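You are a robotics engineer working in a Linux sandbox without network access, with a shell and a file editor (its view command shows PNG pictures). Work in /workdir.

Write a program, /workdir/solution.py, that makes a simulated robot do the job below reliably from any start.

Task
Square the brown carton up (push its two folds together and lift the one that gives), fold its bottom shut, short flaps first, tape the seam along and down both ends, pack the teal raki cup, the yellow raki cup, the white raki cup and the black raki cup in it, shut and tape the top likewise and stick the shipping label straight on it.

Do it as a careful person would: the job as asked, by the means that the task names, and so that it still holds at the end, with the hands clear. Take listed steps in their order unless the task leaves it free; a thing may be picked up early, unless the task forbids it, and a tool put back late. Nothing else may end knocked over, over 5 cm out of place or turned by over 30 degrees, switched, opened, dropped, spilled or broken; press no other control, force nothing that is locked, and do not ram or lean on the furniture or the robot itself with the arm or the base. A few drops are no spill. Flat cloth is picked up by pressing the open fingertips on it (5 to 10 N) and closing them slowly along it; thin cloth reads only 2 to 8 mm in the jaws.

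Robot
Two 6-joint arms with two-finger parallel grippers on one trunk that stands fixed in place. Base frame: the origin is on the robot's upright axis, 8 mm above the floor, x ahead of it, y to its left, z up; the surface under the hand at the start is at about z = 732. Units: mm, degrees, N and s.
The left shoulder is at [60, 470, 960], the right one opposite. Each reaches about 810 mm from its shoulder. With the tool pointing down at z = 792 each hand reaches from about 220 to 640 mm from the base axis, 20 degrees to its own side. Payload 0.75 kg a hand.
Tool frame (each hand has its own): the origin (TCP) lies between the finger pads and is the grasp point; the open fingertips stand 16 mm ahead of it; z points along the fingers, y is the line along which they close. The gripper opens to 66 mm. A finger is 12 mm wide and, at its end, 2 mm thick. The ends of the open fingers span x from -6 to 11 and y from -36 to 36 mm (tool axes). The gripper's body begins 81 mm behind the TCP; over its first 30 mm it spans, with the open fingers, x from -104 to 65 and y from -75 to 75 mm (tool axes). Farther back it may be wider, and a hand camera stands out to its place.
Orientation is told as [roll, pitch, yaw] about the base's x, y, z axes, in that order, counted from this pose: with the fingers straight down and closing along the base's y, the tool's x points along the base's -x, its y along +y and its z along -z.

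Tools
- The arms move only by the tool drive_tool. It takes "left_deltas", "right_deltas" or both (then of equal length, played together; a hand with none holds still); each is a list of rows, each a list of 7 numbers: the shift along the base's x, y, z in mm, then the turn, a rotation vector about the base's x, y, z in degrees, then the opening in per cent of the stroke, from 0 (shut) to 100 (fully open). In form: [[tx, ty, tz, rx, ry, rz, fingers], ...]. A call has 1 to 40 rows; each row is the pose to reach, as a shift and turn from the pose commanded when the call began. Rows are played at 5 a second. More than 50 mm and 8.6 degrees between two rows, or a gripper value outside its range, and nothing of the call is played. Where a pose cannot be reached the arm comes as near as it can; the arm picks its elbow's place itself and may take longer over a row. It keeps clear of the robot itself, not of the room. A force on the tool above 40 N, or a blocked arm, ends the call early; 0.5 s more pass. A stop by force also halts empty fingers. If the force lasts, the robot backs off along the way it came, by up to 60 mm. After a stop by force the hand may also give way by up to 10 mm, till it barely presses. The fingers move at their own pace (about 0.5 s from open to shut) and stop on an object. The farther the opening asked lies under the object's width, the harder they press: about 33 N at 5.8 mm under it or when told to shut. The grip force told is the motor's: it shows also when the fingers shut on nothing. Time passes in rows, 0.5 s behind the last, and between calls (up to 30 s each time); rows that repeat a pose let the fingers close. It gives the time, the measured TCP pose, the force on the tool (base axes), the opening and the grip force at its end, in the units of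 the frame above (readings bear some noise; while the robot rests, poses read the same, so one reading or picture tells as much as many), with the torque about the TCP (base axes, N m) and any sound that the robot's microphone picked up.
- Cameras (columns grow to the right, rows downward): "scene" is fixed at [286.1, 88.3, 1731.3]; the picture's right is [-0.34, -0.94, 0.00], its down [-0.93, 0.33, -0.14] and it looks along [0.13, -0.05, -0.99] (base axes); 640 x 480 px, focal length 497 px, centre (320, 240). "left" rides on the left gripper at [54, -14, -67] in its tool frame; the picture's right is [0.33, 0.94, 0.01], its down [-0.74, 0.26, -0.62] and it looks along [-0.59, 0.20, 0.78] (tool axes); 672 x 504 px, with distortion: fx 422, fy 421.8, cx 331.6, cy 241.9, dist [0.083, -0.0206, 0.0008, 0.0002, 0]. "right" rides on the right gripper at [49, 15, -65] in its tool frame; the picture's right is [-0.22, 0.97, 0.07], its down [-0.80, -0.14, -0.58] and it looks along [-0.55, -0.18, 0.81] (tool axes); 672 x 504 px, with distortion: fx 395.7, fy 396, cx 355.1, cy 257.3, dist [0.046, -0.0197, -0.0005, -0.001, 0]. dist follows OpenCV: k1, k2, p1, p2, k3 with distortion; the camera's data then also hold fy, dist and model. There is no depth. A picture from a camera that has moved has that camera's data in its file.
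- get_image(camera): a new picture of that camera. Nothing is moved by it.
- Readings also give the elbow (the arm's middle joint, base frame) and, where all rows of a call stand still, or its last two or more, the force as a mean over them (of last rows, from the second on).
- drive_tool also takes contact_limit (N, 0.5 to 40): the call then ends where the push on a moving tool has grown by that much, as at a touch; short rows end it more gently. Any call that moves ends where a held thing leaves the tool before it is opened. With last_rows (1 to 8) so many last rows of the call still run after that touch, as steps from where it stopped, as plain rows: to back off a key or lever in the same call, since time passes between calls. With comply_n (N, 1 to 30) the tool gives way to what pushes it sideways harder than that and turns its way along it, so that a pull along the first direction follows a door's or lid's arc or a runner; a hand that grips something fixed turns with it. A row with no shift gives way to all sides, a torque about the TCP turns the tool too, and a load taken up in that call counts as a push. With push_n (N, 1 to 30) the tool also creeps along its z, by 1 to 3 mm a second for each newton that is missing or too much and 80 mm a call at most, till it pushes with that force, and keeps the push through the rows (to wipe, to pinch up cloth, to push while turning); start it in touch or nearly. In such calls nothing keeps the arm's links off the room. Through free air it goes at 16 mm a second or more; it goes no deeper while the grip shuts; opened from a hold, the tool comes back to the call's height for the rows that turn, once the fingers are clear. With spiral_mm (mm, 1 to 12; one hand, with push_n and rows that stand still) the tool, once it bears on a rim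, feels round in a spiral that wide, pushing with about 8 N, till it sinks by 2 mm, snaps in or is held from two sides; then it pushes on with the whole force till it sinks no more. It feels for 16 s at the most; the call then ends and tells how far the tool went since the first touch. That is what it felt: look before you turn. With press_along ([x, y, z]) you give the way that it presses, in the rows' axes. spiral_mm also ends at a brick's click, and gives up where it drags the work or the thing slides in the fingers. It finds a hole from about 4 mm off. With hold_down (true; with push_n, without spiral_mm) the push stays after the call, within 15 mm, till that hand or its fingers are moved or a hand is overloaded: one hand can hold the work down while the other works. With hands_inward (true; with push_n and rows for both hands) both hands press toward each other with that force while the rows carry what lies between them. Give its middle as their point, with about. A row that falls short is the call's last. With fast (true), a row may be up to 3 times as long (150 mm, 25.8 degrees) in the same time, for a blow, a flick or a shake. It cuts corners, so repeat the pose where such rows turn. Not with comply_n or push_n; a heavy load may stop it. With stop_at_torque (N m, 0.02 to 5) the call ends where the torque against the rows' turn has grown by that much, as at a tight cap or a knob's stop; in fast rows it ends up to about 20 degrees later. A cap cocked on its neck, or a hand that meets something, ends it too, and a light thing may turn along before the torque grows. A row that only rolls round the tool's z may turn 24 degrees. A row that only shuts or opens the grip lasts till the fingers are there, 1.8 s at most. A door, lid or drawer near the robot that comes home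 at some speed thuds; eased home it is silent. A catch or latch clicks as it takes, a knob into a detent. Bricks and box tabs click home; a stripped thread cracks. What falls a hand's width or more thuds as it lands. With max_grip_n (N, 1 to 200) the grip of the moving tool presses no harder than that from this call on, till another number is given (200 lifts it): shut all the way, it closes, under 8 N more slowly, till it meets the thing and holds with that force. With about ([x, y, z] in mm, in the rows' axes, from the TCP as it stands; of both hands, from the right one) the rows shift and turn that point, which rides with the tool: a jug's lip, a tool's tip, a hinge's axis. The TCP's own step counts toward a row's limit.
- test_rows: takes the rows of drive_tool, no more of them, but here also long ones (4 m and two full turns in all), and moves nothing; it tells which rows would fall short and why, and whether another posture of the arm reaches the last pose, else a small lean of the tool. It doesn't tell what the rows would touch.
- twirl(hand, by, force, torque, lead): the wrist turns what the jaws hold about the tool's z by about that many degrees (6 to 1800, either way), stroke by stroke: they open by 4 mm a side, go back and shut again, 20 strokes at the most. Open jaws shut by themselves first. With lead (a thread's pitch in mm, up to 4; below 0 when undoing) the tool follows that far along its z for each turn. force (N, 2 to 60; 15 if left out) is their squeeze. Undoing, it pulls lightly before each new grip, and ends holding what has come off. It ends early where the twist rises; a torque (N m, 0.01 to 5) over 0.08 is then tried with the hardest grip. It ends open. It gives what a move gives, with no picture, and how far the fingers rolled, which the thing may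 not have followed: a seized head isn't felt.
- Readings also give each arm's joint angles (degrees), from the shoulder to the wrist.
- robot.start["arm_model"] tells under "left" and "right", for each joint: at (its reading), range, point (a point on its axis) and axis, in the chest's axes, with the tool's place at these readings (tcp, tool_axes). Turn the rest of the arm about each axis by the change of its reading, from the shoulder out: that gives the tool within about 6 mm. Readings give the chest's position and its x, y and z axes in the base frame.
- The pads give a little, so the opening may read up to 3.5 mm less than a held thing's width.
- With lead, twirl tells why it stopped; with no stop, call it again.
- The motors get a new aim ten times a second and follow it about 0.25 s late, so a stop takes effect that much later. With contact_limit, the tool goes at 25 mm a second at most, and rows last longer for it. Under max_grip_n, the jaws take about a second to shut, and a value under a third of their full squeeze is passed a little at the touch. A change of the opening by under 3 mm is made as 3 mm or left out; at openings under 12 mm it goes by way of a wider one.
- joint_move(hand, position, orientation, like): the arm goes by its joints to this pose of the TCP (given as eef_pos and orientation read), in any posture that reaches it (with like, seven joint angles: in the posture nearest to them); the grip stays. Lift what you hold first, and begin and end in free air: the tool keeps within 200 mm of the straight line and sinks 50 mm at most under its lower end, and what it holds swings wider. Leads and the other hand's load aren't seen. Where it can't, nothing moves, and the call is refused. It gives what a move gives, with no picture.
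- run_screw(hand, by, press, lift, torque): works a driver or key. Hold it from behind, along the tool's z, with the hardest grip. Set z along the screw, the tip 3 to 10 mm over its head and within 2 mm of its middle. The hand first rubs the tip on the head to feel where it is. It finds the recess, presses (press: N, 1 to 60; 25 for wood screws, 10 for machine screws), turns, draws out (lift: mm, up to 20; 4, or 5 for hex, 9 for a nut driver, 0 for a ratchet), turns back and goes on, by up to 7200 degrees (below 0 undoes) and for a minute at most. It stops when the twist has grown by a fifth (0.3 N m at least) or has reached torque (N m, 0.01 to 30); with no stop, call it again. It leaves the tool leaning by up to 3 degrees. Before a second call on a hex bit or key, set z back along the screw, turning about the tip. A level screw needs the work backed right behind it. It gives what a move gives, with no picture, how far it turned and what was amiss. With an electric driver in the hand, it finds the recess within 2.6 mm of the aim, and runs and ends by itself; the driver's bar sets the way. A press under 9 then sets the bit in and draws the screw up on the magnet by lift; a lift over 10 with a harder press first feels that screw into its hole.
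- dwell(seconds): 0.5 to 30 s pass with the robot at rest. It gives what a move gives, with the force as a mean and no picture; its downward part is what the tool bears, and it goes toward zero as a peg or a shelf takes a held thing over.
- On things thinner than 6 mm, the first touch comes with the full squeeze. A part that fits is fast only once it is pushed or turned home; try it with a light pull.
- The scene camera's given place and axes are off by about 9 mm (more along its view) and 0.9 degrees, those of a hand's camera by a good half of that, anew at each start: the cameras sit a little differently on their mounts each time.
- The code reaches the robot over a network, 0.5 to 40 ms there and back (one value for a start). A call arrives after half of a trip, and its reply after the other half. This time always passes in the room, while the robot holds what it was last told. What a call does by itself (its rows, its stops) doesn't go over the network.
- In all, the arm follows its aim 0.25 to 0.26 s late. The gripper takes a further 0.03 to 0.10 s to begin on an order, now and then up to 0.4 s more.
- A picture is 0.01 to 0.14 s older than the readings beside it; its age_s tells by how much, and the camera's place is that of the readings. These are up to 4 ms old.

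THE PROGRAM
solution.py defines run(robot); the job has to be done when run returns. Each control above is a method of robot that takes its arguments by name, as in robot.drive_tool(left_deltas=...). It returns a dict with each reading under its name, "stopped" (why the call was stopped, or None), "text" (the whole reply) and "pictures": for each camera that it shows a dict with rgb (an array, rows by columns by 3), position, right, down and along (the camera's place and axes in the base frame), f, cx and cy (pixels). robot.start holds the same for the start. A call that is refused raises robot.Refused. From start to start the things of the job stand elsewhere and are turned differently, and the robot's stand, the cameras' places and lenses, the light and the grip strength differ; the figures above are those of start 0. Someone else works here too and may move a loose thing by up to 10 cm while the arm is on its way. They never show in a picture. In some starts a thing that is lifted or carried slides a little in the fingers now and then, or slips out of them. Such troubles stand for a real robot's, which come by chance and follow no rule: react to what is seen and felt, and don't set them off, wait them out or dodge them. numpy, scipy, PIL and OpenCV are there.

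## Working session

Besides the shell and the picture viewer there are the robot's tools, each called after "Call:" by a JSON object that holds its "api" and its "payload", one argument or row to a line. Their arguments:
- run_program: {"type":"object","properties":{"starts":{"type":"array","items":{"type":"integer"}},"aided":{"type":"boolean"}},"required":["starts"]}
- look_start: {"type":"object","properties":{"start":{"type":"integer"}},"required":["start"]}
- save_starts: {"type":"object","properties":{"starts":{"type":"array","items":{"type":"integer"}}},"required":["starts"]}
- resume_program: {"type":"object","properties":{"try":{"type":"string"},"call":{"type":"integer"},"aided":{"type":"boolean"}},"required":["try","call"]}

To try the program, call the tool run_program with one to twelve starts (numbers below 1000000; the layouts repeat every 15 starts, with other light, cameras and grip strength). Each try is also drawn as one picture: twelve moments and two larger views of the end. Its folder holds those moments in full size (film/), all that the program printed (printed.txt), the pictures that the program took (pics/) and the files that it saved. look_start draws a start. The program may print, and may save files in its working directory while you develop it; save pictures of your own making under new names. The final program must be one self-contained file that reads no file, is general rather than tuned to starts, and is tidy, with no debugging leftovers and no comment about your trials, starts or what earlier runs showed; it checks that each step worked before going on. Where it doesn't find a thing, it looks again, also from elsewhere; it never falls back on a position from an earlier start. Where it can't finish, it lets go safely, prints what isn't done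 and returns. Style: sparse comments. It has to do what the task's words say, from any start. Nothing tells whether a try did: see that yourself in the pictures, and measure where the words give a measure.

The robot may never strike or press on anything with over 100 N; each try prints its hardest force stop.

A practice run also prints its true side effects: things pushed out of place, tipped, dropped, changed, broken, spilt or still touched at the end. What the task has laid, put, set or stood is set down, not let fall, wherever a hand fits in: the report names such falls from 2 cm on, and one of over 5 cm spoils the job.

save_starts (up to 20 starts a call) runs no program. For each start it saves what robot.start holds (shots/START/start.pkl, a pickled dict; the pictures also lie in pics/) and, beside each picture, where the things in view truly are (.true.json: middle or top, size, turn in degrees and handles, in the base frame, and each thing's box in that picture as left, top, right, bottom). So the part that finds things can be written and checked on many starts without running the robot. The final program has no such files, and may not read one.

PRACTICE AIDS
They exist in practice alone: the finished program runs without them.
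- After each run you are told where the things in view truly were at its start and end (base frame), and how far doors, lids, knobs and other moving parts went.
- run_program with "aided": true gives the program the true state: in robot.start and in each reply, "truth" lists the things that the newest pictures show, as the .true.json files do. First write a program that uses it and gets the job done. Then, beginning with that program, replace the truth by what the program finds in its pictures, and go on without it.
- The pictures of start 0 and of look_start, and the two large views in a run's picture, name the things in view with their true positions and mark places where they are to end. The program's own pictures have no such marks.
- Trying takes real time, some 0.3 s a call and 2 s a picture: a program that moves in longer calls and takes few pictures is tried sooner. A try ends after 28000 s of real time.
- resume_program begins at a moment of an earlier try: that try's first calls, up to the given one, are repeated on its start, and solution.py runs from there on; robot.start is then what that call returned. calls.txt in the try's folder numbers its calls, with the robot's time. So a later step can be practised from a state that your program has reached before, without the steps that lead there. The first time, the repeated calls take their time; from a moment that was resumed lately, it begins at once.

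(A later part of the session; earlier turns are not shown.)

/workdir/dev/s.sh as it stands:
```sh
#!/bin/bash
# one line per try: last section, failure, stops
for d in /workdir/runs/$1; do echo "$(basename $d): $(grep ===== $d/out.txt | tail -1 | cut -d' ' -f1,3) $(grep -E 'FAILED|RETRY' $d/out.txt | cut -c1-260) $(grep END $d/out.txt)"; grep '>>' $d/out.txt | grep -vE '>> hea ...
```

Call:
{"api": "run_program", "payload": {
  "starts": [119,144,145,146,147,148,149,150,151,152,153,154],
  "aided": true
}}

```text
start 119: the program ran to its end; ended at 2397 s after 1097 calls; force stops 0; side effects: none; picture: runs/129_start119/film.png
truly, at the start (base frame, mm): brown carton middle [455.0, 132.0, 745.0], turned -109.0 degrees; teal raki cup middle [333.0, -139.0, 768.0], turned -117.0 degrees; brown carton inside top [418.0, 145.0, 817.0], turned -109.0 degrees; yellow raki cup middle [431.0, -168.0, 768.0], turned -6.0 degrees; white raki cup middle [345.0, -245.0, 768.0], turned 53.0 degrees; black raki cup middle [589.0, -82.0, 768.0], turned -60.0 degrees; shipping label middle [578.0, -266.0, 818.0], turned -86.0 degrees; brown carton back bottom flap middle [333.0, 26.0, 754.0], turned to 0.0 degrees (shut 90.0, open 0.0); brown carton front bottom flap middle [378.0, 159.0, 745.0], turned to 0.0 degrees (shut 90.0, open 0.0); brown carton left bottom flap middle [390.0, 181.0, 751.0], turned to 0.0 degrees (shut 90.0, open 0.0); brown carton right bottom flap middle [329.0, 1.0, 747.0], turned to -0.0 degrees (shut 90.0, open 0.0); brown carton back wall middle [410.0, 0.0, 754.0], turned to 178.0 degrees (shut 90.0, open 0.0); brown carton left wall middle [463.0, 156.0, 751.0], turned to 2.0 degrees (shut 90.0, open 0.0); brown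 carton right wall middle [402.0, -24.0, 747.0], turned to 2.0 degrees (shut 90.0, open 0.0); brown carton back top flap middle [487.0, -26.0, 754.0], turned to 0.0 degrees (shut 90.0, open 0.0); brown carton left top flap middle [537.0, 131.0, 751.0], turned to 0.0 degrees (shut 90.0, open 0.0)
truly, at the end (base frame, mm): brown carton middle [476.0, 30.0, 791.0], turned -131.0 degrees; shipping label middle [441.0, 62.0, 838.0], turned -42.0 degrees; red tape gun middle [468.0, 412.0, 772.0], turned -8.0 degrees; blue t-shirt middle [495.0, -630.0, 770.0], its own corners (two of the hem, then the upper outer ends) [[439.0, -650.0, 749.0], [466.0, -605.0, 745.0], [502.0, -664.0, 744.0], [500.0, -484.0, 750.0]], the middle of its top edge [536.0, -594.0, 745.0], 20% lying open; slate slab middle [488.0, 665.0, 755.0], turned -93.0 degrees
truly, parts that move: brown carton back bottom flap turns from 90 (shut) to 0 (open) degrees: 0 at the start, -8 to 90.4 on the way, 90 at the end; brown carton front bottom flap turns from 90 (shut) to 0 (open) degrees: 0 at the start, -0.1 to 90.3 on the way, 90 at the end; brown carton left bottom flap turns from 90 (shut) to 0 (open) degrees: 0 at the start, 0 to 104.9 on the way, 89.7 at the end; brown carton right bottom flap turns from 90 (shut) to 0 (open) degrees: -0 at the start, -0 to 106 on the way, 89.7 at the end; brown carton back wall turns from 90 (shut) to 0 (open) degrees: 178 at the start, 45 to 178 on the way, 90.2 at the end; brown carton left wall turns from 90 (shut) to 0 (open) degrees: 2 at the start, 2 to 135 on the way, 89.8 at the end; brown carton right wall turns from 90 (shut) to 0 (open) degrees: 2 at the start, 2 to 135 on the way, 89.8 at the end; brown carton back top flap turns from 90 (shut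) to 0 (open) degrees: 0 at the start, -7.9 to 90.3 on the way, 90.2 at the end

start 144: the program ran to its end; ended at 2023 s after 889 calls; force stops 0; side effects: none; picture: runs/129_start144/film.png
truly, at the start (base frame, mm): teal raki cup middle [441.0, -218.0, 759.0], turned -174.0 degrees; brown carton inside top [321.0, 182.0, 808.0], turned -86.0 degrees; yellow raki cup middle [533.0, -28.0, 759.0], turned -179.0 degrees; white raki cup middle [356.0, -90.0, 759.0], turned -73.0 degrees; black raki cup middle [349.0, -220.0, 759.0], turned -17.0 degrees; shipping label middle [546.0, -266.0, 809.0], turned -91.0 degrees; brown carton back bottom flap middle [289.0, 39.0, 745.0], turned to 0.0 degrees (shut 90.0, open 0.0); brown carton back wall middle [370.0, 45.0, 745.0], turned to 178.0 degrees (shut 90.0, open 0.0); brown carton front bottom flap middle [279.0, 179.0, 736.0], turned to 0.0 degrees (shut 90.0, open 0.0); brown carton left bottom flap middle [281.0, 204.0, 742.0], turned to 0.0 degrees (shut 90.0, open 0.0); brown carton right wall middle [372.0, 20.0, 738.0], turned to 2.0 degrees (shut 90.0, open 0.0); brown carton left wall middle [358.0, 210.0, 742.0], turned to 2.0 degrees (shut 90.0, open 0.0); label feeder middle [572.0, -267.0, 772.0], turned -91.0 degrees; brown carton back top flap middle [451.0, 51.0, 745.0], turned to 0.0 degrees (shut 90.0, open 0.0); brown carton right top flap middle [449.0, 26.0, 738.0], turned to -0.0 degrees (shut 90.0, open 0.0); brown carton left top flap middle [436.0, 215.0, 742.0], turned to 0.0 degrees (shut 90.0, open 0.0)
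truly, at the end (base frame, mm): brown carton middle [477.0, 33.0, 782.0], turned -132.0 degrees; shipping label middle [444.0, 64.0, 829.0], turned -42.0 degrees; red tape gun middle [397.0, 427.0, 763.0], turned -6.0 degrees; slate slab middle [381.0, 693.0, 746.0], turned -85.0 degrees; blue t-shirt middle [564.0, -588.0, 761.0], its own corners (two of the hem, then the upper outer ends) [[511.0, -616.0, 740.0], [532.0, -567.0, 736.0], [576.0, -621.0, 735.0], [549.0, -443.0, 741.0]], the middle of its top edge [600.0, -547.0, 736.0], 20% lying open
truly, parts that move: brown carton back bottom flap turns from 90 (shut) to 0 (open) degrees: 0 at the start, -14.3 to 90.4 on the way, 90 at the end; brown carton back wall turns from 90 (shut) to 0 (open) degrees: 178 at the start, 45 to 178 on the way, 90.3 at the end; brown carton front bottom flap turns from 90 (shut) to 0 (open) degrees: 0 at the start, 0 to 90.3 on the way, 90 at the end; brown carton left bottom flap turns from 90 (shut) to 0 (open) degrees: 0 at the start, 0 to 104.2 on the way, 89.7 at the end; brown carton right wall turns from 90 (shut) to 0 (open) degrees: 2 at the start, 2 to 135 on the way, 89.7 at the end; brown carton left wall turns from 90 (shut) to 0 (open) degrees: 2 at the start, 2 to 135 on the way, 89.7 at the end; brown carton back top flap turns from 90 (shut) to 0 (open) degrees: 0 at the start, -1.3 to 90.3 on the way, 90.2 at the end; brown carton right top flap turns from 90 (shut) to 0 (open) degrees: -0 at the start, -0 to 105.3 on the way, 90 at the end

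start 145: the program ran to its end; ended at 1975 s after 880 calls; force stops 0; side effects: pk label is still touched; picture: runs/129_start145/film.png
truly, at the start (base frame, mm): brown carton middle [445.0, 216.0, 736.0], turned -46.0 degrees; teal raki cup middle [511.0, -132.0, 759.0], turned 174.0 degrees; brown carton inside top [416.0, 189.0, 808.0], turned -46.0 degrees; yellow raki cup middle [383.0, -344.0, 759.0], turned 33.0 degrees; white raki cup middle [429.0, -16.0, 759.0], turned -61.0 degrees; black raki cup middle [330.0, -137.0, 759.0], turned 114.0 degrees; shipping label middle [552.0, -290.0, 810.0], turned -76.0 degrees; brown carton left bottom flap middle [372.0, 181.0, 743.0], turned to 0.0 degrees (shut 90.0, open 0.0); brown carton front bottom flap middle [386.0, 160.0, 736.0], turned to -0.0 degrees (shut 90.0, open 0.0); blue t-shirt middle [490.0, -612.0, 761.0], its own corners (two of the hem, then the upper outer ends) [[433.0, -629.0, 740.0], [463.0, -585.0, 736.0], [496.0, -646.0, 736.0], [503.0, -466.0, 742.0]], the middle of its top edge [533.0, -578.0, 736.0], 20% lying open; brown carton back bottom flap middle [483.0, 59.0, 745.0], turned to 0.0 degrees (shut 90.0, open 0.0); brown carton left wall middle [428.0, 234.0, 743.0], turned to 2.0 degrees (shut 90.0, open 0.0); brown carton back wall middle [542.0, 115.0, 745.0], turned to 178.0 degrees (shut 90.0, open 0.0); folded orange t-shirt middle [392.0, -999.0, 766.0], turned -94.0 degrees; folded orange t-shirt middle [401.0, -995.0, 745.0], turned -97.0 degrees; brown carton left top flap middle [484.0, 288.0, 743.0], turned to 0.0 degrees (shut 90.0, open 0.0)
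truly, at the end (base frame, mm): brown carton middle [486.0, 29.0, 782.0], turned -132.0 degrees; shipping label middle [490.0, -308.0, 896.0], turned -73.0 degrees; label feeder middle [578.0, -284.0, 772.0], turned -76.0 degrees; blue t-shirt middle [490.0, -612.0, 761.0], its own corners (two of the hem, then the upper outer ends) [[433.0, -629.0, 740.0], [463.0, -585.0, 736.0], [496.0, -646.0, 736.0], [503.0, -466.0, 742.0]], the middle of its top edge [533.0, -578.0, 736.0], 20% lying open; brown carton right wall middle [368.0, 5.0, 782.0], turned to 90.0 degrees (shut 90.0, open 0.0); brown carton right top flap middle [392.0, 32.0, 824.0], turned to 90.0 degrees (shut 90.0, open 0.0); brown carton front top flap middle [459.0, 53.0, 827.0], turned to 90.4 degrees (shut 90.0, open 0.0); clay leaf middle [548.0, 642.0, 762.0], turned -96.0 degrees; slate slab middle [552.0, 682.0, 746.0], turned -96.0 degrees; brown carton back top flap middle [405.0, 102.0, 827.0], turned to 90.3 degrees (shut 90.0, open 0.0); loop handle middle [630.0, 634.0, 772.0], turned -6.0 degrees
truly, parts that move: brown carton left bottom flap turns from 90 (shut) to 0 (open) degrees: 0 at the start, 0 to 105.7 on the way, 89.7 at the end; brown carton front bottom flap turns from 90 (shut) to 0 (open) degrees: -0 at the start, -0 to 90.3 on the way, 90 at the end; brown carton back bottom flap turns from 90 (shut) to 0 (open) degrees: 0 at the start, -10.7 to 90.4 on the way, 90 at the end; brown carton left wall turns from 90 (shut) to 0 (open) degrees: 2 at the start, 2 to 135 on the way, 90 at the end; brown carton back wall turns from 90 (shut) to 0 (open) degrees: 178 at the start, 45 to 178 on the way, 90 at the end; brown carton left top flap turns from 90 (shut) to 0 (open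) degrees: 0 at the start, 0 to 104.8 on the way, 90 at the end; brown carton front top flap turns from 90 (shut) to 0 (open) degrees: -0 at the start, -9.7 to 90.4 on the way, 90.4 at the end; brown carton back top flap turns from 90 (shut) to 0 (open) degrees: 0 at the start, -2.9 to 90.3 on the way, 90.3 at the end

start 146: the program ran to its end; ended at 2027 s after 889 calls; force stops 0; side effects: none; picture: runs/129_start146/film.png
truly, at the start (base frame, mm): brown carton middle [459.0, 250.0, 747.0], turned -61.0 degrees; teal raki cup middle [561.0, -29.0, 770.0], turned -171.0 degrees; brown carton inside top [424.0, 231.0, 818.0], turned -61.0 degrees; yellow raki cup middle [312.0, 23.0, 770.0], turned -32.0 degrees; white raki cup middle [291.0, -247.0, 770.0], turned -114.0 degrees; black raki cup middle [327.0, -100.0, 770.0], turned -91.0 degrees; shipping label middle [521.0, -149.0, 820.0], turned -108.0 degrees; label feeder middle [546.0, -158.0, 782.0], turned -108.0 degrees; brown carton left bottom flap middle [379.0, 234.0, 753.0], turned to 0.0 degrees (shut 90.0, open 0.0); brown carton front bottom flap middle [388.0, 210.0, 747.0], turned to 0.0 degrees (shut 90.0, open 0.0); brown carton left wall middle [446.0, 272.0, 753.0], turned to 2.0 degrees (shut 90.0, open 0.0); brown carton back bottom flap middle [456.0, 88.0, 756.0], turned to 0.0 degrees (shut 90.0, open 0.0); brown carton back wall middle [527.0, 128.0, 756.0], turned to 178.0 degrees (shut 90.0, open 0.0); brown carton left top flap middle [514.0, 310.0, 753.0], turned to 0.0 degrees (shut 90.0, open 0.0); brown carton front top flap middle [530.0, 290.0, 747.0], turned to 0.0 degrees (shut 90.0, open 0.0); brown carton back top flap middle [598.0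, 168.0, 756.0], turned to 0.0 degrees (shut 90.0, open 0.0)
truly, at the end (base frame, mm): brown carton middle [482.0, 22.0, 792.0], turned -132.0 degrees; shipping label middle [449.0, 55.0, 841.0], turned -41.0 degrees; clay rosette middle [340.0, 671.0, 775.0], turned -90.0 degrees; blue t-shirt middle [474.0, -583.0, 771.0], its own corners (two of the hem, then the upper outer ends) [[419.0, -605.0, 751.0], [445.0, -559.0, 747.0], [483.0, -616.0, 746.0], [473.0, -437.0, 752.0]], the middle of its top edge [514.0, -545.0, 747.0], 20% lying open; clay leaf middle [415.0, 671.0, 774.0], turned -90.0 degrees; red tape gun middle [507.0, 451.0, 774.0], turned -7.0 degrees; slate slab middle [415.0, 710.0, 758.0], turned -90.0 degrees
truly, parts that move: brown carton left bottom flap turns from 90 (shut) to 0 (open) degrees: 0 at the start, 0 to 106.9 on the way, 89.7 at the end; brown carton front bottom flap turns from 90 (shut) to 0 (open) degrees: 0 at the start, 0 to 90.4 on the way, 90 at the end; brown carton left wall turns from 90 (shut) to 0 (open) degrees: 2 at the start, 2 to 135 on the way, 89.8 at the end; brown carton back bottom flap turns from 90 (shut) to 0 (open) degrees: 0 at the start, -11.4 to 90.4 on the way, 90 at the end; brown carton back wall turns from 90 (shut) to 0 (open) degrees: 178 at the start, 45 to 178 on the way, 90.2 at the end; brown carton left top flap turns from 90 (shut) to 0 (open) degrees: 0 at the start, 0 to 106 on the way, 90 at the end; brown carton front top flap turns from 90 (shut) to 0 (open) degrees: 0 at the start, -9.4 to 90.4 on the way, 90.3 at the end; brown carton back top flap turns from 90 (shut) to 0 (open) degrees: 0 at the start, -4.1 to 90.3 on the way, 90.2 at the end

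start 147: the program ran to its end; ended at 1884 s after 850 calls; force stops 0; side effects: none; picture: runs/129_start147/film.png
truly, at the start (base frame, mm): teal raki cup middle [409.0, -262.0, 759.0], turned -95.0 degrees; brown carton inside top [466.0, 252.0, 808.0], turned -114.0 degrees; yellow raki cup middle [411.0, -136.0, 759.0], turned 41.0 degrees; white raki cup middle [419.0, -71.0, 759.0], turned 65.0 degrees; black raki cup middle [302.0, -256.0, 759.0], turned -63.0 degrees; shipping label middle [578.0, -192.0, 809.0], turned -95.0 degrees; brown carton back bottom flap middle [371.0, 141.0, 745.0], turned to 0.0 degrees (shut 90.0, open 0.0); label feeder middle [604.0, -195.0, 772.0], turned -95.0 degrees; brown carton back wall middle [445.0, 108.0, 745.0], turned to 178.0 degrees (shut 90.0, open 0.0); brown carton back top flap middle [519.0, 75.0, 745.0], turned to 0.0 degrees (shut 90.0, open 0.0); brown carton right top flap middle [505.0, 53.0, 738.0], turned to -0.0 degrees (shut 90.0, open 0.0); brown carton front bottom flap middle [428.0, 269.0, 736.0], turned to -0.0 degrees (shut 90.0, open 0.0); brown carton left bottom flap middle [442.0, 290.0, 742.0], turned to 0.0 degrees (shut 90.0, open 0.0); brown carton left wall middle [513.0, 258.0, 742.0], turned to 2.0 degrees (shut 90.0, open 0.0); brown carton front top flap middle [577.0, 202.0, 736.0], turned to -0.0 degrees (shut 90.0, open 0.0); brown carton left top flap middle [583.0, 227.0, 742.0], turned to 0.0 degrees (shut 90.0, open 0.0)
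truly, at the end (base frame, mm): brown carton middle [483.0, 29.0, 782.0], turned -130.0 degrees; shipping label middle [451.0, 58.0, 829.0], turned -39.0 degrees; red tape gun middle [452.0, 443.0, 763.0], turned 20.0 degrees; blue t-shirt middle [516.0, -578.0, 761.0], its own corners (two of the hem, then the upper outer ends) [[461.0, -601.0, 740.0], [487.0, -555.0, 736.0], [525.0, -612.0, 735.0], [515.0, -433.0, 741.0]], the middle of its top edge [556.0, -541.0, 736.0], 20% lying open
truly, parts that move: brown carton back bottom flap turns from 90 (shut) to 0 (open) degrees: 0 at the start, -12.6 to 90.4 on the way, 90 at the end; brown carton back wall turns from 90 (shut) to 0 (open) degrees: 178 at the start, 45 to 178 on the way, 90.2 at the end; brown carton back top flap turns from 90 (shut) to 0 (open) degrees: 0 at the start, -6.3 to 90.3 on the way, 90.2 at the end; brown carton right top flap turns from 90 (shut) to 0 (open) degrees: -0 at the start, -0.1 to 107 on the way, 90 at the end; brown carton front bottom flap turns from 90 (shut) to 0 (open) degrees: -0 at the start, -0.1 to 90.3 on the way, 90 at the end; brown carton left bottom flap turns from 90 (shut) to 0 (open) degrees: 0 at the start, 0 to 104.8 on the way, 89.7 at the end; brown carton left wall turns from 90 (shut) to 0 (open) degrees: 2 at the start, 2 to 135 on the way, 89.8 at the end; brown carton front top flap turns from 90 (shut) to 0 (open) degrees: -0 at the start, -11.7 to 90.4 on the way, 90.3 at the end

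start 148: the program ran to its end; ended at 1892 s after 825 calls; force stops 0; side effects: none; picture: runs/129_start148/film.png
truly, at the start (base frame, mm): brown carton middle [476.0, 282.0, 746.0], turned -79.0 degrees; teal raki cup middle [432.0, -302.0, 770.0], turned 134.0 degrees; brown carton inside top [437.0, 274.0, 818.0], turned -79.0 degrees; yellow raki cup middle [517.0, 2.0, 770.0], turned -104.0 degrees; white raki cup middle [355.0, -33.0, 770.0], turned -45.0 degrees; black raki cup middle [342.0, 139.0, 770.0], turned 177.0 degrees; shipping label middle [603.0, -181.0, 820.0], turned -103.0 degrees; brown carton back bottom flap middle [423.0, 129.0, 755.0], turned to 0.0 degrees (shut 90.0, open 0.0); brown carton front bottom flap middle [396.0, 266.0, 746.0], turned to -0.0 degrees (shut 90.0, open 0.0); brown carton left bottom flap middle [395.0, 291.0, 752.0], turned to 0.0 degrees (shut 90.0, open 0.0); brown carton back wall middle [503.0, 145.0, 755.0], turned to 178.0 degrees (shut 90.0, open 0.0); brown carton left wall middle [471.0, 306.0, 752.0], turned to 2.0 degrees (shut 90.0, open 0.0); brown carton left top flap middle [547.0, 322.0, 752.0], turned to 0.0 degrees (shut 90.0, open 0.0); brown carton back top flap middle [583.0, 160.0, 755.0], turned to 0.0 degrees (shut 90.0, open 0.0); brown carton front top flap middle [555.0, 298.0, 746.0], turned to -0.0 degrees (shut 90.0, open 0.0); blue t-shirt middle [554.0, -578.0, 771.0], its own corners (two of the hem, then the upper outer ends) [[500.0, -602.0, 750.0], [524.0, -555.0, 746.0], [564.0, -612.0, 745.0], [550.0, -432.0, 751.0]], the middle of its top edge [593.0, -539.0, 746.0], 20% lying open
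truly, at the end (base frame, mm): brown carton middle [478.0, 29.0, 792.0], turned -132.0 degrees; shipping label middle [445.0, 61.0, 839.0], turned -42.0 degrees; red tape gun middle [499.0, 474.0, 773.0], turned 14.0 degrees; blue t-shirt middle [554.0, -578.0, 771.0], its own corners (two of the hem, then the upper outer ends) [[500.0, -602.0, 750.0], [524.0, -555.0, 746.0], [564.0, -612.0, 745.0], [550.0, -432.0, 751.0]], the middle of its top edge [593.0, -539.0, 746.0], 20% lying open; slate slab middle [511.0, 734.0, 758.0], turned -74.0 degrees
truly, parts that move: brown carton back bottom flap turns from 90 (shut) to 0 (open) degrees: 0 at the start, -9.5 to 90.4 on the way, 90 at the end; brown carton front bottom flap turns from 90 (shut) to 0 (open) degrees: -0 at the start, -0 to 90.3 on the way, 90 at the end; brown carton left bottom flap turns from 90 (shut) to 0 (open) degrees: 0 at the start, 0 to 103.7 on the way, 89.7 at the end; brown carton back wall turns from 90 (shut) to 0 (open) degrees: 178 at the start, 45 to 178 on the way, 90.1 at the end; brown carton left wall turns from 90 (shut) to 0 (open) degrees: 2 at the start, 2 to 135 on the way, 89.9 at the end; brown carton left top flap turns from 90 (shut) to 0 (open) degrees: 0 at the start, 0 to 103.5 on the way, 90 at the end; brown carton back top flap turns from 90 (shut) to 0 (open) degrees: 0 at the start, -7.2 to 90.3 on the way, 90.2 at the end; brown carton front top flap turns from 90 (shut) to 0 (open) degrees: -0 at the start, -9.9 to 90.4 on the way, 90.3 at the end

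start 149: the program ran to its end; ended at 2036 s after 923 calls; force stops 0; side effects: none; picture: runs/129_start149/film.png
truly, at the start (base frame, mm): teal raki cup middle [333.0, -139.0, 768.0], turned -117.0 degrees; brown carton inside top [418.0, 145.0, 817.0], turned -109.0 degrees; yellow raki cup middle [431.0, -168.0, 768.0], turned -6.0 degrees; white raki cup middle [345.0, -245.0, 768.0], turned 53.0 degrees; black raki cup middle [589.0, -82.0, 768.0], turned -60.0 degrees; shipping label middle [578.0, -266.0, 818.0], turned -86.0 degrees; brown carton back bottom flap middle [333.0, 26.0, 754.0], turned to 0.0 degrees (shut 90.0, open 0.0); brown carton right bottom flap middle [329.0, 1.0, 747.0], turned to -0.0 degrees (shut 90.0, open 0.0); brown carton back wall middle [410.0, 0.0, 754.0], turned to 178.0 degrees (shut 90.0, open 0.0); brown carton right wall middle [402.0, -24.0, 747.0], turned to 2.0 degrees (shut 90.0, open 0.0); brown carton front bottom flap middle [378.0, 159.0, 745.0], turned to 0.0 degrees (shut 90.0, open 0.0); brown carton left bottom flap middle [390.0, 181.0, 751.0], turned to 0.0 degrees (shut 90.0, open 0.0); brown carton left wall middle [463.0, 156.0, 751.0], turned to 2.0 degrees (shut 90.0, open 0.0); brown carton back top flap middle [487.0, -26.0, 754.0], turned to 0.0 degrees (shut 90.0, open 0.0); brown carton right top flap middle [475.0, -49.0, 747.0], turned to -0.0 degrees (shut 90.0, open 0.0); brown carton front top flap middle [532.0, 106.0, 745.0], turned to 0.0 degrees (shut 90.0, open 0.0)
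truly, at the end (base frame, mm): brown carton middle [475.0, 29.0, 791.0], turned -132.0 degrees; shipping label middle [444.0, 62.0, 838.0], turned -41.0 degrees; red tape gun middle [465.0, 417.0, 772.0], turned -8.0 degrees; blue t-shirt middle [495.0, -630.0, 770.0], its own corners (two of the hem, then the upper outer ends) [[439.0, -650.0, 749.0], [466.0, -605.0, 745.0], [502.0, -664.0, 744.0], [500.0, -484.0, 750.0]], the middle of its top edge [536.0, -594.0, 745.0], 20% lying open; slate slab middle [488.0, 665.0, 755.0], turned -93.0 degrees
truly, parts that move: brown carton back bottom flap turns from 90 (shut) to 0 (open) degrees: 0 at the start, -11.5 to 90.4 on the way, 90 at the end; brown carton right bottom flap turns from 90 (shut) to 0 (open) degrees: -0 at the start, -0 to 105.5 on the way, 89.7 at the end; brown carton back wall turns from 90 (shut) to 0 (open) degrees: 178 at the start, 45 to 178 on the way, 90.2 at the end; brown carton right wall turns from 90 (shut) to 0 (open) degrees: 2 at the start, 2 to 91 on the way, 89.8 at the end; brown carton front bottom flap turns from 90 (shut) to 0 (open) degrees: 0 at the start, -0.1 to 90.3 on the way, 90 at the end; brown carton left bottom flap turns from 90 (shut) to 0 (open) degrees: 0 at the start, 0 to 104.8 on the way, 89.7 at the end; brown carton left wall turns from 90 (shut) to 0 (open) degrees: 2 at the start, 2 to 135 on the way, 89.8 at the end; brown carton back top flap turns from 90 (shut) to 0 (open) degrees: 0 at the start, -8.7 to 90.3 on the way, 90.2 at the end

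start 150: the program ran to its end; ended at 1968 s after 840 calls; force stops 0; side effects: none; picture: runs/129_start150/film.png
truly, at the start (base frame, mm): teal raki cup middle [612.0, 187.0, 757.0], turned 126.0 degrees; brown carton inside top [422.0, 334.0, 805.0], turned -112.0 degrees; yellow raki cup middle [536.0, -60.0, 757.0], turned 58.0 degrees; white raki cup middle [313.0, -170.0, 757.0], turned 67.0 degrees; black raki cup middle [346.0, 64.0, 757.0], turned 167.0 degrees; shipping label middle [425.0, -184.0, 807.0], turned -102.0 degrees; label feeder middle [451.0, -189.0, 769.0], turned -102.0 degrees; brown carton back bottom flap middle [331.0, 220.0, 742.0], turned to 0.0 degrees (shut 90.0, open 0.0); brown carton back wall middle [406.0, 189.0, 742.0], turned to 178.0 degrees (shut 90.0, open 0.0); brown carton right wall middle [397.0, 166.0, 736.0], turned to 2.0 degrees (shut 90.0, open 0.0); brown carton right top flap middle [469.0, 137.0, 736.0], turned to -0.0 degrees (shut 90.0, open 0.0); brown carton back top flap middle [482.0, 158.0, 742.0], turned to 0.0 degrees (shut 90.0, open 0.0); brown carton front bottom flap middle [384.0, 349.0, 734.0], turned to 0.0 degrees (shut 90.0, open 0.0); brown carton left bottom flap middle [397.0, 371.0, 740.0], turned to 0.0 degrees (shut 90.0, open 0.0); brown carton left wall middle [469.0, 342.0, 740.0], turned to 2.0 degrees (shut 90.0, open 0.0); brown carton front top flap middle [534.0, 288.0, 734.0], turned to 0.0 degrees (shut 90.0, open 0.0)
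truly, at the end (base frame, mm): brown carton middle [483.0, 29.0, 779.0], turned -131.0 degrees; shipping label middle [449.0, 60.0, 827.0], turned -41.0 degrees; red tape gun middle [482.0, 520.0, 761.0], turned 58.0 degrees; blue t-shirt middle [509.0, -494.0, 758.0], its own corners (two of the hem, then the upper outer ends) [[454.0, -517.0, 737.0], [479.0, -470.0, 734.0], [519.0, -527.0, 733.0], [506.0, -348.0, 739.0]], the middle of its top edge [548.0, -455.0, 734.0], 20% lying open; slate slab middle [426.0, 798.0, 744.0], turned -89.0 degrees
truly, parts that move: brown carton back bottom flap turns from 90 (shut) to 0 (open) degrees: 0 at the start, -7.5 to 90.4 on the way, 90 at the end; brown carton back wall turns from 90 (shut) to 0 (open) degrees: 178 at the start, 45 to 178 on the way, 90.4 at the end; brown carton right wall turns from 90 (shut) to 0 (open) degrees: 2 at the start, 2 to 135 on the way, 89.6 at the end; brown carton right top flap turns from 90 (shut) to 0 (open) degrees: -0 at the start, -0.1 to 105.7 on the way, 90 at the end; brown carton back top flap turns from 90 (shut) to 0 (open) degrees: 0 at the start, -2.1 to 90.3 on the way, 90.2 at the end; brown carton front bottom flap turns from 90 (shut) to 0 (open) degrees: 0 at the start, 0 to 90.3 on the way, 90 at the end; brown carton left bottom flap turns from 90 (shut) to 0 (open) degrees: 0 at the start, 0 to 106.6 on the way, 89.7 at the end; brown carton left wall turns from 90 (shut) to 0 (open) degrees: 2 at the start, 2 to 135 on the way, 89.6 at the end

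start 151: the program ran to its end; ended at 1843 s after 788 calls; force stops 0; side effects: none; picture: runs/129_start151/film.png
truly, at the start (base frame, mm): brown carton middle [498.0, 277.0, 736.0], turned -108.0 degrees; teal raki cup middle [432.0, -163.0, 759.0], turned 63.0 degrees; brown carton inside top [460.0, 289.0, 808.0], turned -108.0 degrees; yellow raki cup middle [378.0, 8.0, 759.0], turned -8.0 degrees; white raki cup middle [311.0, -171.0, 759.0], turned 150.0 degrees; black raki cup middle [465.0, -69.0, 759.0], turned 8.0 degrees; shipping label middle [581.0, -146.0, 809.0], turned -113.0 degrees; brown carton back bottom flap middle [378.0, 168.0, 745.0], turned to 0.0 degrees (shut 90.0, open 0.0); brown carton front bottom flap middle [421.0, 301.0, 736.0], turned to 0.0 degrees (shut 90.0, open 0.0); brown carton back wall middle [456.0, 143.0, 745.0], turned to 178.0 degrees (shut 90.0, open 0.0); brown carton left bottom flap middle [432.0, 324.0, 742.0], turned to 0.0 degrees (shut 90.0, open 0.0); brown carton right wall middle [448.0, 119.0, 738.0], turned to 2.0 degrees (shut 90.0, open 0.0); label feeder middle [605.0, -157.0, 772.0], turned -113.0 degrees; brown carton left wall middle [506.0, 301.0, 742.0], turned to 2.0 degrees (shut 90.0, open 0.0); brown carton back top flap middle [533.0, 119.0, 745.0], turned to 0.0 degrees (shut 90.0, open 0.0); brown carton right top flap middle [522.0, 96.0, 738.0], turned to -0.0 degrees (shut 90.0, open 0.0)
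truly, at the end (base frame, mm): brown carton middle [475.0, 24.0, 782.0], turned -132.0 degrees; shipping label middle [447.0, 56.0, 829.0], turned -41.0 degrees; red tape gun middle [428.0, 496.0, 763.0], turned 19.0 degrees; blue t-shirt middle [566.0, -540.0, 761.0], its own corners (two of the hem, then the upper outer ends) [[512.0, -567.0, 740.0], [535.0, -519.0, 736.0], [577.0, -573.0, 735.0], [555.0, -395.0, 741.0]], the middle of its top edge [603.0, -500.0, 736.0], 20% lying open; slate slab middle [416.0, 746.0, 747.0], turned -86.0 degrees
truly, parts that move: brown carton back bottom flap turns from 90 (shut) to 0 (open) degrees: 0 at the start, -11.3 to 90.4 on the way, 90 at the end; brown carton front bottom flap turns from 90 (shut) to 0 (open) degrees: 0 at the start, 0 to 90.3 on the way, 90 at the end; brown carton back wall turns from 90 (shut) to 0 (open) degrees: 178 at the start, 45 to 178 on the way, 90.4 at the end; brown carton left bottom flap turns from 90 (shut) to 0 (open) degrees: 0 at the start, 0 to 105.3 on the way, 89.7 at the end; brown carton right wall turns from 90 (shut) to 0 (open) degrees: 2 at the start, 2 to 92.3 on the way, 89.6 at the end; brown carton left wall turns from 90 (shut) to 0 (open) degrees: 2 at the start, 2 to 135 on the way, 89.6 at the end; brown carton back top flap turns from 90 (shut) to 0 (open) degrees: 0 at the start, -4.3 to 90.3 on the way, 90.2 at the end; brown carton right top flap turns from 90 (shut) to 0 (open) degrees: -0 at the start, -0.1 to 104.5 on the way, 90 at the end

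start 152: the program ran to its end; ended at 2230 s after 997 calls; force stops 0; side effects: none; picture: runs/129_start152/film.png
truly, at the start (base frame, mm): teal raki cup middle [293.0, -21.0, 759.0], turned 92.0 degrees; brown carton inside top [313.0, 207.0, 807.0], turned -17.0 degrees; yellow raki cup middle [289.0, 57.0, 759.0], turned -7.0 degrees; white raki cup middle [538.0, -15.0, 759.0], turned -163.0 degrees; black raki cup middle [279.0, -201.0, 759.0], turned -142.0 degrees; shipping label middle [467.0, -158.0, 809.0], turned -69.0 degrees; brown carton left wall middle [301.0, 252.0, 742.0], turned to 2.0 degrees (shut 90.0, open 0.0); brown carton left top flap middle [323.0, 326.0, 742.0], turned to 0.0 degrees (shut 90.0, open 0.0); brown carton front top flap middle [348.0, 322.0, 735.0], turned to -0.0 degrees (shut 90.0, open 0.0); brown carton back wall middle [459.0, 204.0, 744.0], turned to 178.0 degrees (shut 90.0, open 0.0); brown carton back top flap middle [482.0, 282.0, 744.0], turned to 0.0 degrees (shut 90.0, open 0.0); brown carton left bottom flap middle [278.0, 178.0, 742.0], turned to 0.0 degrees (shut 90.0, open 0.0); brown carton front bottom flap middle [301.0, 167.0, 735.0], turned to -0.0 degrees (shut 90.0, open 0.0); brown carton back bottom flap middle [435.0, 126.0, 744.0], turned to 0.0 degrees (shut 90.0, open 0.0); label feeder middle [491.0, -148.0, 771.0], turned -69.0 degrees; brown carton right bottom flap middle [460.0, 123.0, 738.0], turned to -0.0 degrees (shut 90.0, open 0.0)
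truly, at the end (base frame, mm): brown carton middle [481.0, 32.0, 781.0], turned -132.0 degrees; shipping label middle [448.0, 64.0, 829.0], turned -42.0 degrees; blue t-shirt middle [401.0, -504.0, 760.0], its own corners (two of the hem, then the upper outer ends) [[345.0, -524.0, 739.0], [373.0, -479.0, 735.0], [408.0, -538.0, 735.0], [408.0, -358.0, 741.0]], the middle of its top edge [443.0, -468.0, 735.0], 20% lying open; red tape gun middle [448.0, 449.0, 763.0], turned -40.0 degrees; slate slab middle [410.0, 791.0, 746.0], turned -93.0 degrees
truly, parts that move: brown carton left wall turns from 90 (shut) to 0 (open) degrees: 2 at the start, 2 to 135 on the way, 89.6 at the end; brown carton left top flap turns from 90 (shut) to 0 (open) degrees: 0 at the start, 0 to 103.1 on the way, 90 at the end; brown carton front top flap turns from 90 (shut) to 0 (open) degrees: -0 at the start, -7.4 to 90.4 on the way, 90.3 at the end; brown carton back wall turns from 90 (shut) to 0 (open) degrees: 178 at the start, 45 to 178 on the way, 90.4 at the end; brown carton back top flap turns from 90 (shut) to 0 (open) degrees: 0 at the start, 0 to 90.3 on the way, 90.2 at the end; brown carton left bottom flap turns from 90 (shut) to 0 (open) degrees: 0 at the start, 0 to 103.7 on the way, 89.7 at the end; brown carton front bottom flap turns from 90 (shut) to 0 (open) degrees: -0 at the start, -1.5 to 90.3 on the way, 90 at the end; brown carton back bottom flap turns from 90 (shut) to 0 (open) degrees: 0 at the start, -8.6 to 90.4 on the way, 90 at the end

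start 153: the program ran to its end; ended at 1904 s after 838 calls; force stops 0; side effects: none; picture: runs/129_start153/film.png
truly, at the start (base frame, mm): teal raki cup middle [430.0, -141.0, 765.0], turned 25.0 degrees; brown carton inside top [432.0, 160.0, 813.0], turned -95.0 degrees; yellow raki cup middle [452.0, -264.0, 765.0], turned 112.0 degrees; white raki cup middle [488.0, -180.0, 765.0], turned 62.0 degrees; black raki cup middle [478.0, -359.0, 765.0], turned 111.0 degrees; shipping label middle [593.0, -312.0, 815.0], turned -50.0 degrees; brown carton back bottom flap middle [377.0, 25.0, 750.0], turned to 0.0 degrees (shut 90.0, open 0.0); brown carton right bottom flap middle [379.0, -1.0, 744.0], turned to -0.0 degrees (shut 90.0, open 0.0); brown carton back wall middle [458.0, 17.0, 750.0], turned to 178.0 degrees (shut 90.0, open 0.0); brown carton front bottom flap middle [390.0, 164.0, 741.0], turned to -0.0 degrees (shut 90.0, open 0.0); brown carton right wall middle [456.0, -8.0, 744.0], turned to 2.0 degrees (shut 90.0, open 0.0); brown carton left bottom flap middle [397.0, 189.0, 748.0], turned to 0.0 degrees (shut 90.0, open 0.0); brown carton left wall middle [474.0, 181.0, 748.0], turned to 2.0 degrees (shut 90.0, open 0.0); brown carton back top flap middle [539.0, 9.0, 750.0], turned to 0.0 degrees (shut 90.0, open 0.0); brown carton right top flap middle [533.0, -15.0, 744.0], turned to -0.0 degrees (shut 90.0, open 0.0); brown carton front top flap middle [552.0, 149.0, 741.0], turned to -0.0 degrees (shut 90.0, open 0.0)
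truly, at the end (base frame, mm): brown carton middle [481.0, 24.0, 787.0], turned -132.0 degrees; shipping label middle [449.0, 56.0, 835.0], turned -40.0 degrees; clay leaf middle [399.0, 590.0, 768.0], turned -83.0 degrees; slate slab middle [395.0, 629.0, 752.0], turned -83.0 degrees; loop handle middle [481.0, 600.0, 778.0], turned 7.0 degrees; red tape gun middle [482.0, 380.0, 769.0], turned 7.0 degrees; blue t-shirt middle [614.0, -647.0, 766.0], its own corners (two of the hem, then the upper outer ends) [[562.0, -676.0, 745.0], [582.0, -627.0, 741.0], [627.0, -679.0, 741.0], [595.0, -502.0, 747.0]], the middle of its top edge [649.0, -605.0, 741.0], 20% lying open
truly, parts that move: brown carton back bottom flap turns from 90 (shut) to 0 (open) degrees: 0 at the start, -14.2 to 90.4 on the way, 90 at the end; brown carton right bottom flap turns from 90 (shut) to 0 (open) degrees: -0 at the start, -0 to 105.3 on the way, 89.7 at the end; brown carton back wall turns from 90 (shut) to 0 (open) degrees: 178 at the start, 45 to 178 on the way, 90.3 at the end; brown carton front bottom flap turns from 90 (shut) to 0 (open) degrees: -0 at the start, -0.1 to 90.3 on the way, 90 at the end; brown carton right wall turns from 90 (shut) to 0 (open) degrees: 2 at the start, 2 to 135 on the way, 89.7 at the end; brown carton left bottom flap turns from 90 (shut) to 0 (open) degrees: 0 at the start, 0 to 105.4 on the way, 89.7 at the end; brown carton left wall turns from 90 (shut) to 0 (open) degrees: 2 at the start, 2 to 135 on the way, 89.7 at the end; brown carton back top flap turns from 90 (shut) to 0 (open) degrees: 0 at the start, -3.3 to 90.3 on the way, 90.2 at the end

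start 154: the program ran to its end; ended at 1890 s after 836 calls; force stops 0; side effects: none; picture: runs/129_start154/film.png
truly, at the start (base frame, mm): brown carton middle [362.0, 152.0, 734.0], turned -87.0 degrees; teal raki cup middle [313.0, -239.0, 757.0], turned 135.0 degrees; brown carton inside top [323.0, 150.0, 805.0], turned -87.0 degrees; yellow raki cup middle [393.0, -349.0, 757.0], turned -101.0 degrees; white raki cup middle [561.0, -103.0, 757.0], turned 135.0 degrees; black raki cup middle [435.0, -174.0, 757.0], turned -135.0 degrees; shipping label middle [575.0, -322.0, 807.0], turned -57.0 degrees; label feeder middle [597.0, -307.0, 769.0], turned -57.0 degrees; brown carton back wall middle [370.0, 12.0, 743.0], turned to 178.0 degrees (shut 90.0, open 0.0); brown carton back bottom flap middle [289.0, 8.0, 743.0], turned to 0.0 degrees (shut 90.0, open 0.0); brown carton back top flap middle [451.0, 17.0, 743.0], turned to 0.0 degrees (shut 90.0, open 0.0); brown carton left wall middle [361.0, 177.0, 740.0], turned to 2.0 degrees (shut 90.0, open 0.0); brown carton front bottom flap middle [281.0, 147.0, 734.0], turned to 0.0 degrees (shut 90.0, open 0.0); brown carton right top flap middle [449.0, -8.0, 736.0], turned to -0.0 degrees (shut 90.0, open 0.0); brown carton left bottom flap middle [283.0, 173.0, 740.0], turned to 0.0 degrees (shut 90.0, open 0.0); brown carton front top flap middle [443.0, 157.0, 734.0], turned to 0.0 degrees (shut 90.0, open 0.0)
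truly, at the end (base frame, mm): brown carton middle [472.0, 30.0, 779.0], turned -131.0 degrees; shipping label middle [439.0, 60.0, 827.0], turned -40.0 degrees; clay leaf middle [352.0, 567.0, 760.0], turned -56.0 degrees; clay rosette middle [304.0, 622.0, 760.0], turned -105.0 degrees; loop handle middle [424.0, 578.0, 771.0], turned -17.0 degrees; slate slab middle [366.0, 623.0, 744.0], turned -84.0 degrees; clay leaf middle [361.0, 665.0, 760.0], turned -84.0 degrees; red tape gun middle [402.0, 391.0, 761.0], turned 14.0 degrees; loop handle middle [440.0, 674.0, 771.0], turned 6.0 degrees; blue t-shirt middle [576.0, -655.0, 758.0], its own corners (two of the hem, then the upper outer ends) [[524.0, -683.0, 738.0], [545.0, -634.0, 734.0], [589.0, -687.0, 733.0], [559.0, -510.0, 739.0]], the middle of its top edge [612.0, -612.0, 734.0], 20% lying open
truly, parts that move: brown carton back wall turns from 90 (shut) to 0 (open) degrees: 178 at the start, 45 to 178 on the way, 90.2 at the end; brown carton back bottom flap turns from 90 (shut) to 0 (open) degrees: 0 at the start, -14 to 90.4 on the way, 90 at the end; brown carton back top flap turns from 90 (shut) to 0 (open) degrees: 0 at the start, -3.2 to 90.3 on the way, 90.2 at the end; brown carton left wall turns from 90 (shut) to 0 (open) degrees: 2 at the start, 2 to 135 on the way, 89.8 at the end; brown carton front bottom flap turns from 90 (shut) to 0 (open) degrees: 0 at the start, 0 to 90.3 on the way, 90 at the end; brown carton right top flap turns from 90 (shut) to 0 (open) degrees: -0 at the start, -0 to 104.1 on the way, 89.9 at the end; brown carton left bottom flap turns from 90 (shut) to 0 (open) degrees: 0 at the start, 0 to 102.3 on the way, 89.7 at the end; brown carton front top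 flap turns from 90 (shut) to 0 (open) degrees: 0 at the start, -12.3 to 90.4 on the way, 90.3 at the end
```

```bash
cd /workdir; sh dev/s.sh '129_*' | cut -c1-170 | head -50; tail -32 runs/129_start145/out.txt | cut -c1-190
```

```text
129_start119: #1095 rest #571 RETRY stopped in row 5 (right hand): the held thing left the tool; the commanded pose is now the measured one ['pack1789', 'close_in1491', '
#571 >> stopped in row 5 (right hand): the held thing left the tool; the commanded pose is now the measured one
129_start144: #887 rest  #889 END t 2023.3 cpu 107
129_start145: #824 label #698 RETRY stopped in row 16 (left hand): the held thing left the tool; the commanded pose is now the measured one ['tape2261', 'lay_gun1907', 'r
#762 RETRY the gun is not to be seen ['take_stock1587', 'seek1440']
#833 RETRY the right hand has no room to work ['stick_label2347', 'close_in1491', 'plan2338', 'reach502', 'choose396']
#842 RETRY the right hand has no room to work ['stick_label2347', 'close_in1491', 'plan2338', 'reach502', 'choose396']
#852 RETRY the right hand has no room to work ['stick_label2347', 'close_in1491', 'plan2338', 'reach502', 'choose396']
#861 RETRY the right hand has no room to work ['stick_label2347', 'close_in1491', 'plan2338', 'reach502', 'choose396']
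#870 RETRY the right hand has no room to work ['stick_label2347', 'close_in1491', 'plan2338', 'reach502', 'choose396']
#878 RETRY the right hand has no room to work ['stick_label2347', 'close_in1491', 'plan2338', 'reach502', 'choose396']
#880 FAILED the right hand has no room to work #880 END t 1974.9 cpu 125
#698 >> stopped in row 16 (left hand): the held thing left the tool; the commanded pose is now the measured one
129_start146: #887 rest  #889 END t 2026.8 cpu 117
129_start147: #848 rest  #850 END t 1883.6 cpu 98
129_start148: #823 rest  #825 END t 1891.6 cpu 100
129_start149: #921 rest  #923 END t 2035.7 cpu 111
129_start150: #838 rest  #840 END t 1967.7 cpu 106
129_start151: #786 rest  #788 END t 1843.2 cpu 97
129_start152: #995 rest #911 RETRY stopped in row 18 (left hand): the held thing left the tool; the commanded pose is now the measured one ['return_gun1921', 'take_gun189
#911 >> stopped in row 18 (left hand): the held thing left the tool; the commanded pose is now the measured one
129_start153: #836 rest #129 RETRY the right hand missed the teal cup ['set_up2076', 'square2015', 'make_room1662', 'park_cup1687', 'take_cup1738', 'grasp450'] #838 END t
129_start154: #834 rest  #836 END t 1890.1 cpu 109
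#692 110 -29 60 [107.   0. -31.] true [112.  -1. -41.] lean56 F [ 6.  3. -5.] [ 425.   80. -132.   90.   90.]
#693 110 -29 55 [106.  -1. -31.] true [112.  -3. -41.] lean50 F [ 6.  2. -4.] [ 425.   80. -132.   90.   90.]
#694 110 -29 50 [105.   1. -32.] true [111.   0. -40.] lean46 F [ 5.  3. -5.] [ 425.   80. -132.   90.   90.]
#695 >> heard: snap
#695 110 -29 45 [104.   2. -32.] true [111.  -2. -39.] lean41 F [ 5.  1. -5.] [ 425.   80. -132.   90.   90.]
#696 170 60 30 [172.  -2.  60.] true [180.  -7.  56.] lean26 F [ 2.  0. -5.] [ 425.   80. -132.   90.   90.]
#698 >> stopped in row 16 (left hand): the held thing left the tool; the commanded pose is now the measured one
#698 RETRY stopped in row 16 (left hand): the held thing left the tool; the commanded pose is now the measured one ['tape2261', 'lay_gun1907', 'reach503', 'go490', 'play427']
#719 carton [425  80 782][   0    0 -131] 90 [90. 90. 90. 90.] 0.96 off[-0.4 -0.7  0.2  0.   0.   1.1] true 90 [90.3 90.  90.4 90. ]
#726 spot gun 2 [767 290 764][ 0  0 88] 0.0 [ 50.5  31.6 -20.2 -25.3]
#762 spot gun 9 [467 585 764][ 0  0 -5] 0.0 [-249.7  326.4  -20.2 -118.3]
#762 RETRY the gun is not to be seen ['take_stock1587', 'seek1440']
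#780 carton [425  79 782][   0    0 -131] 90 [90. 90. 90. 90.] 0.96 off[-0.2 -1.1  0.2  0.   0.   0.7] true 90 [90.3 90.  90.4 90. ]
#788 spot gun 2 [770 288 764][ 0  0 92] 0.0 [ 53.9  30.2 -20.2 -20.9]
#824 spot gun 9 [253  38 755][180  -4  38] 0.27 [-463.2 -220.8  -29.2    4.9]
#824 red [125, 120, 114, 122, 119, 119, 128, 128, 128, 125, 123, 124, 120, 121, 124, 127, 127]
#824 ===== label t 1858.7
#828 spot label 1 [ 549 -286  810][ 0  0 15] 0.44 [ 3.9  1.2 -0.2  0.6]
#833 peeled (array([  0., -11.,  54.]), False, np.float64(-0.6), 35) 0.2
#833 RETRY the right hand has no room to work ['stick_label2347', 'close_in1491', 'plan2338', 'reach502', 'choose396']
#842 carton [425  82 782][   0    0 -132] 90 [90. 90. 90. 90.] 0.97 off[-0.4  1.5  0.2  0.   0.   0.1] true 90 [90.3 90.  90.4 90. ]
#842 RETRY the right hand has no room to work ['stick_label2347', 'close_in1491', 'plan2338', 'reach502', 'choose396']
#852 carton [424  81 782][   0    0 -131] 90 [90. 90. 90. 90.] 0.97 off[-1.   0.7  0.2  0.   0.   0.6] true 90 [90.3 90.  90.4 90. ]
#852 RETRY the right hand has no room to work ['stick_label2347', 'close_in1491', 'plan2338', 'reach502', 'choose396']
#861 carton [425  81 782][   0    0 -132] 90 [90. 90. 90. 90.] 0.97 off[-0.6  1.   0.2  0.   0.   0.1] true 90 [90.3 90.  90.4 90. ]
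#861 RETRY the right hand has no room to work ['stick_label2347', 'close_in1491', 'plan2338', 'reach502', 'choose396']
#870 carton [425  82 782][   0    0 -131] 90 [90. 90. 90. 90.] 0.97 off[-0.7  1.4  0.2  0.   0.   0.7] true 90 [90.3 90.  90.4 90. ]
#870 RETRY the right hand has no room to work ['stick_label2347', 'close_in1491', 'plan2338', 'reach502', 'choose396']
#878 carton [425  82 782][   0    0 -131] 90 [90. 90. 90. 90.] 0.97 off[-0.5  1.4  0.2  0.   0.   0.7] true 90 [90.3 90.  90.4 90. ]
#878 RETRY the right hand has no room to work ['stick_label2347', 'close_in1491', 'plan2338', 'reach502', 'choose396']
#880 FAILED the right hand has no room to work
#880 END t 1974.9 cpu 125
```

```bash
cd /workdir && grep -n "LABEL_" src/60_holds.py | cut -c1-220; for r in runs/129_start* runs/127_start*; do grep -B0 " carton \[" $r/out.txt | tail -3 | head -1 | cut -c1-60 | sed "s|^|${r##*start} |"; done; sed -n 1,151p src/20_arm.py | grep -n "def \|REST" | cut -c1-140
```

```text
9:LABEL_SHAPE = [[x, 0, z, 25] for x in (-20, 20) for z in (25, 60, 95)]
23:LABEL_PEEL = np.array([[-78, 40], [-70, 0], [-43, 0], [-45, 3], [-60, 10], [-85, 30], [-100, 70], [-100, 110]])
24:LABEL_LAY = np.array([[-39, 80, 10], [-37, 45, 5], [-37, 35, 5], [-38, 28, 8], [-39, 20, 13], [-40, 12, 20], [-41, 8, 27],
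119 #1037 carton [424  78 788][   0    0 -131] 90 [90. 90. 90. 9
144 #828 carton [425  78 785][   0    0 -132] 90 [90. 90. 90. 90
145 #870 carton [425  82 782][   0    0 -131] 90 [90. 90. 90. 90
146 #828 carton [426  75 790][   0    0 -132] 90 [90. 90. 90. 90
147 #806 carton [425  76 780][   0    0 -131] 90 [90. 90. 90. 90
148 #782 carton [424  76 793][   0    0 -131] 90 [90. 90. 90. 90
149 #860 carton [424  76 790][   0    0 -132] 90 [90. 90. 90. 90
150 #784 carton [424  77 777][   0    0 -132] 90 [90. 90. 90. 90
151 #744 carton [424  78 781][   0    0 -132] 90 [90. 90. 90. 90
152 #894 carton [426  77 778][   0    0 -132] 90 [90. 90. 90. 90
153 #793 carton [426  75 788][   0    0 -131] 90 [90. 90. 90. 90
154 #774 carton [423  76 780][   0    0 -131] 90 [90. 90. 90. 90
110 #989 carton [423  77 787][   0    0 -132] 90 [90. 90. 90. 90
118 #1042 carton [424  75 793][   0    0 -132] 90 [90. 90. 90. 9
119 #1181 carton [425  79 788][   0    0 -131] 90 [90. 90. 90. 9
120 #853 carton [426  77 776][   0    0 -131] 90 [90. 90. 90. 90
125 #818 carton [421  77 788][   0    0 -132] 90 [90. 90. 90. 90
126 #995 carton [424  76 792][   0    0 -132] 90 [90. 90. 90. 90
127 #772 carton [424  78 798][   0    0 -132] 90 [90. 90. 90. 90
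128 #790 carton [422  74 795][   0    0 -132] 90 [90. 90. 90. 90
129 #819 carton [425  79 786][   0    0 -132] 90 [90. 90. 90. 90
130 #785 carton [425  72 782][   0    0 -132] 90 [90. 90. 90. 90
131 #779 carton [427  75 790][   0    0 -132] 90 [90. 90. 90. 90
132 #757 carton [424  77 780][   0    0 -132] 90 [90. 90. 90. 90
23:def pointing(point, head, pitch, roll=0):
28:def camera_place(picture):
35:    def __init__(self, name, start):
49:    def read(self, reply):
59:    def hold(self, name, grip=np.eye(4), balls=(), weight=0, middle=(0, 0, 0)):
66:    def halt(self):
72:    def links(self, q):
79:    def solve(self, T, bent):
92:    def fk(self, q):
95:    def camera(self, q, mount):
98:    def ik(self, T, bent=None):
103:    def margin(q):
107:    def shape(self, q, opening):
115:    def command(self, q, sense, push):
122:        def torque(point, force, last=5):
131:    def strength(self, direction):
136:    def to(self, poses, opening=None, push=(0, 0, 0)):
146:    def pose(self):
150:    def target(self):
```

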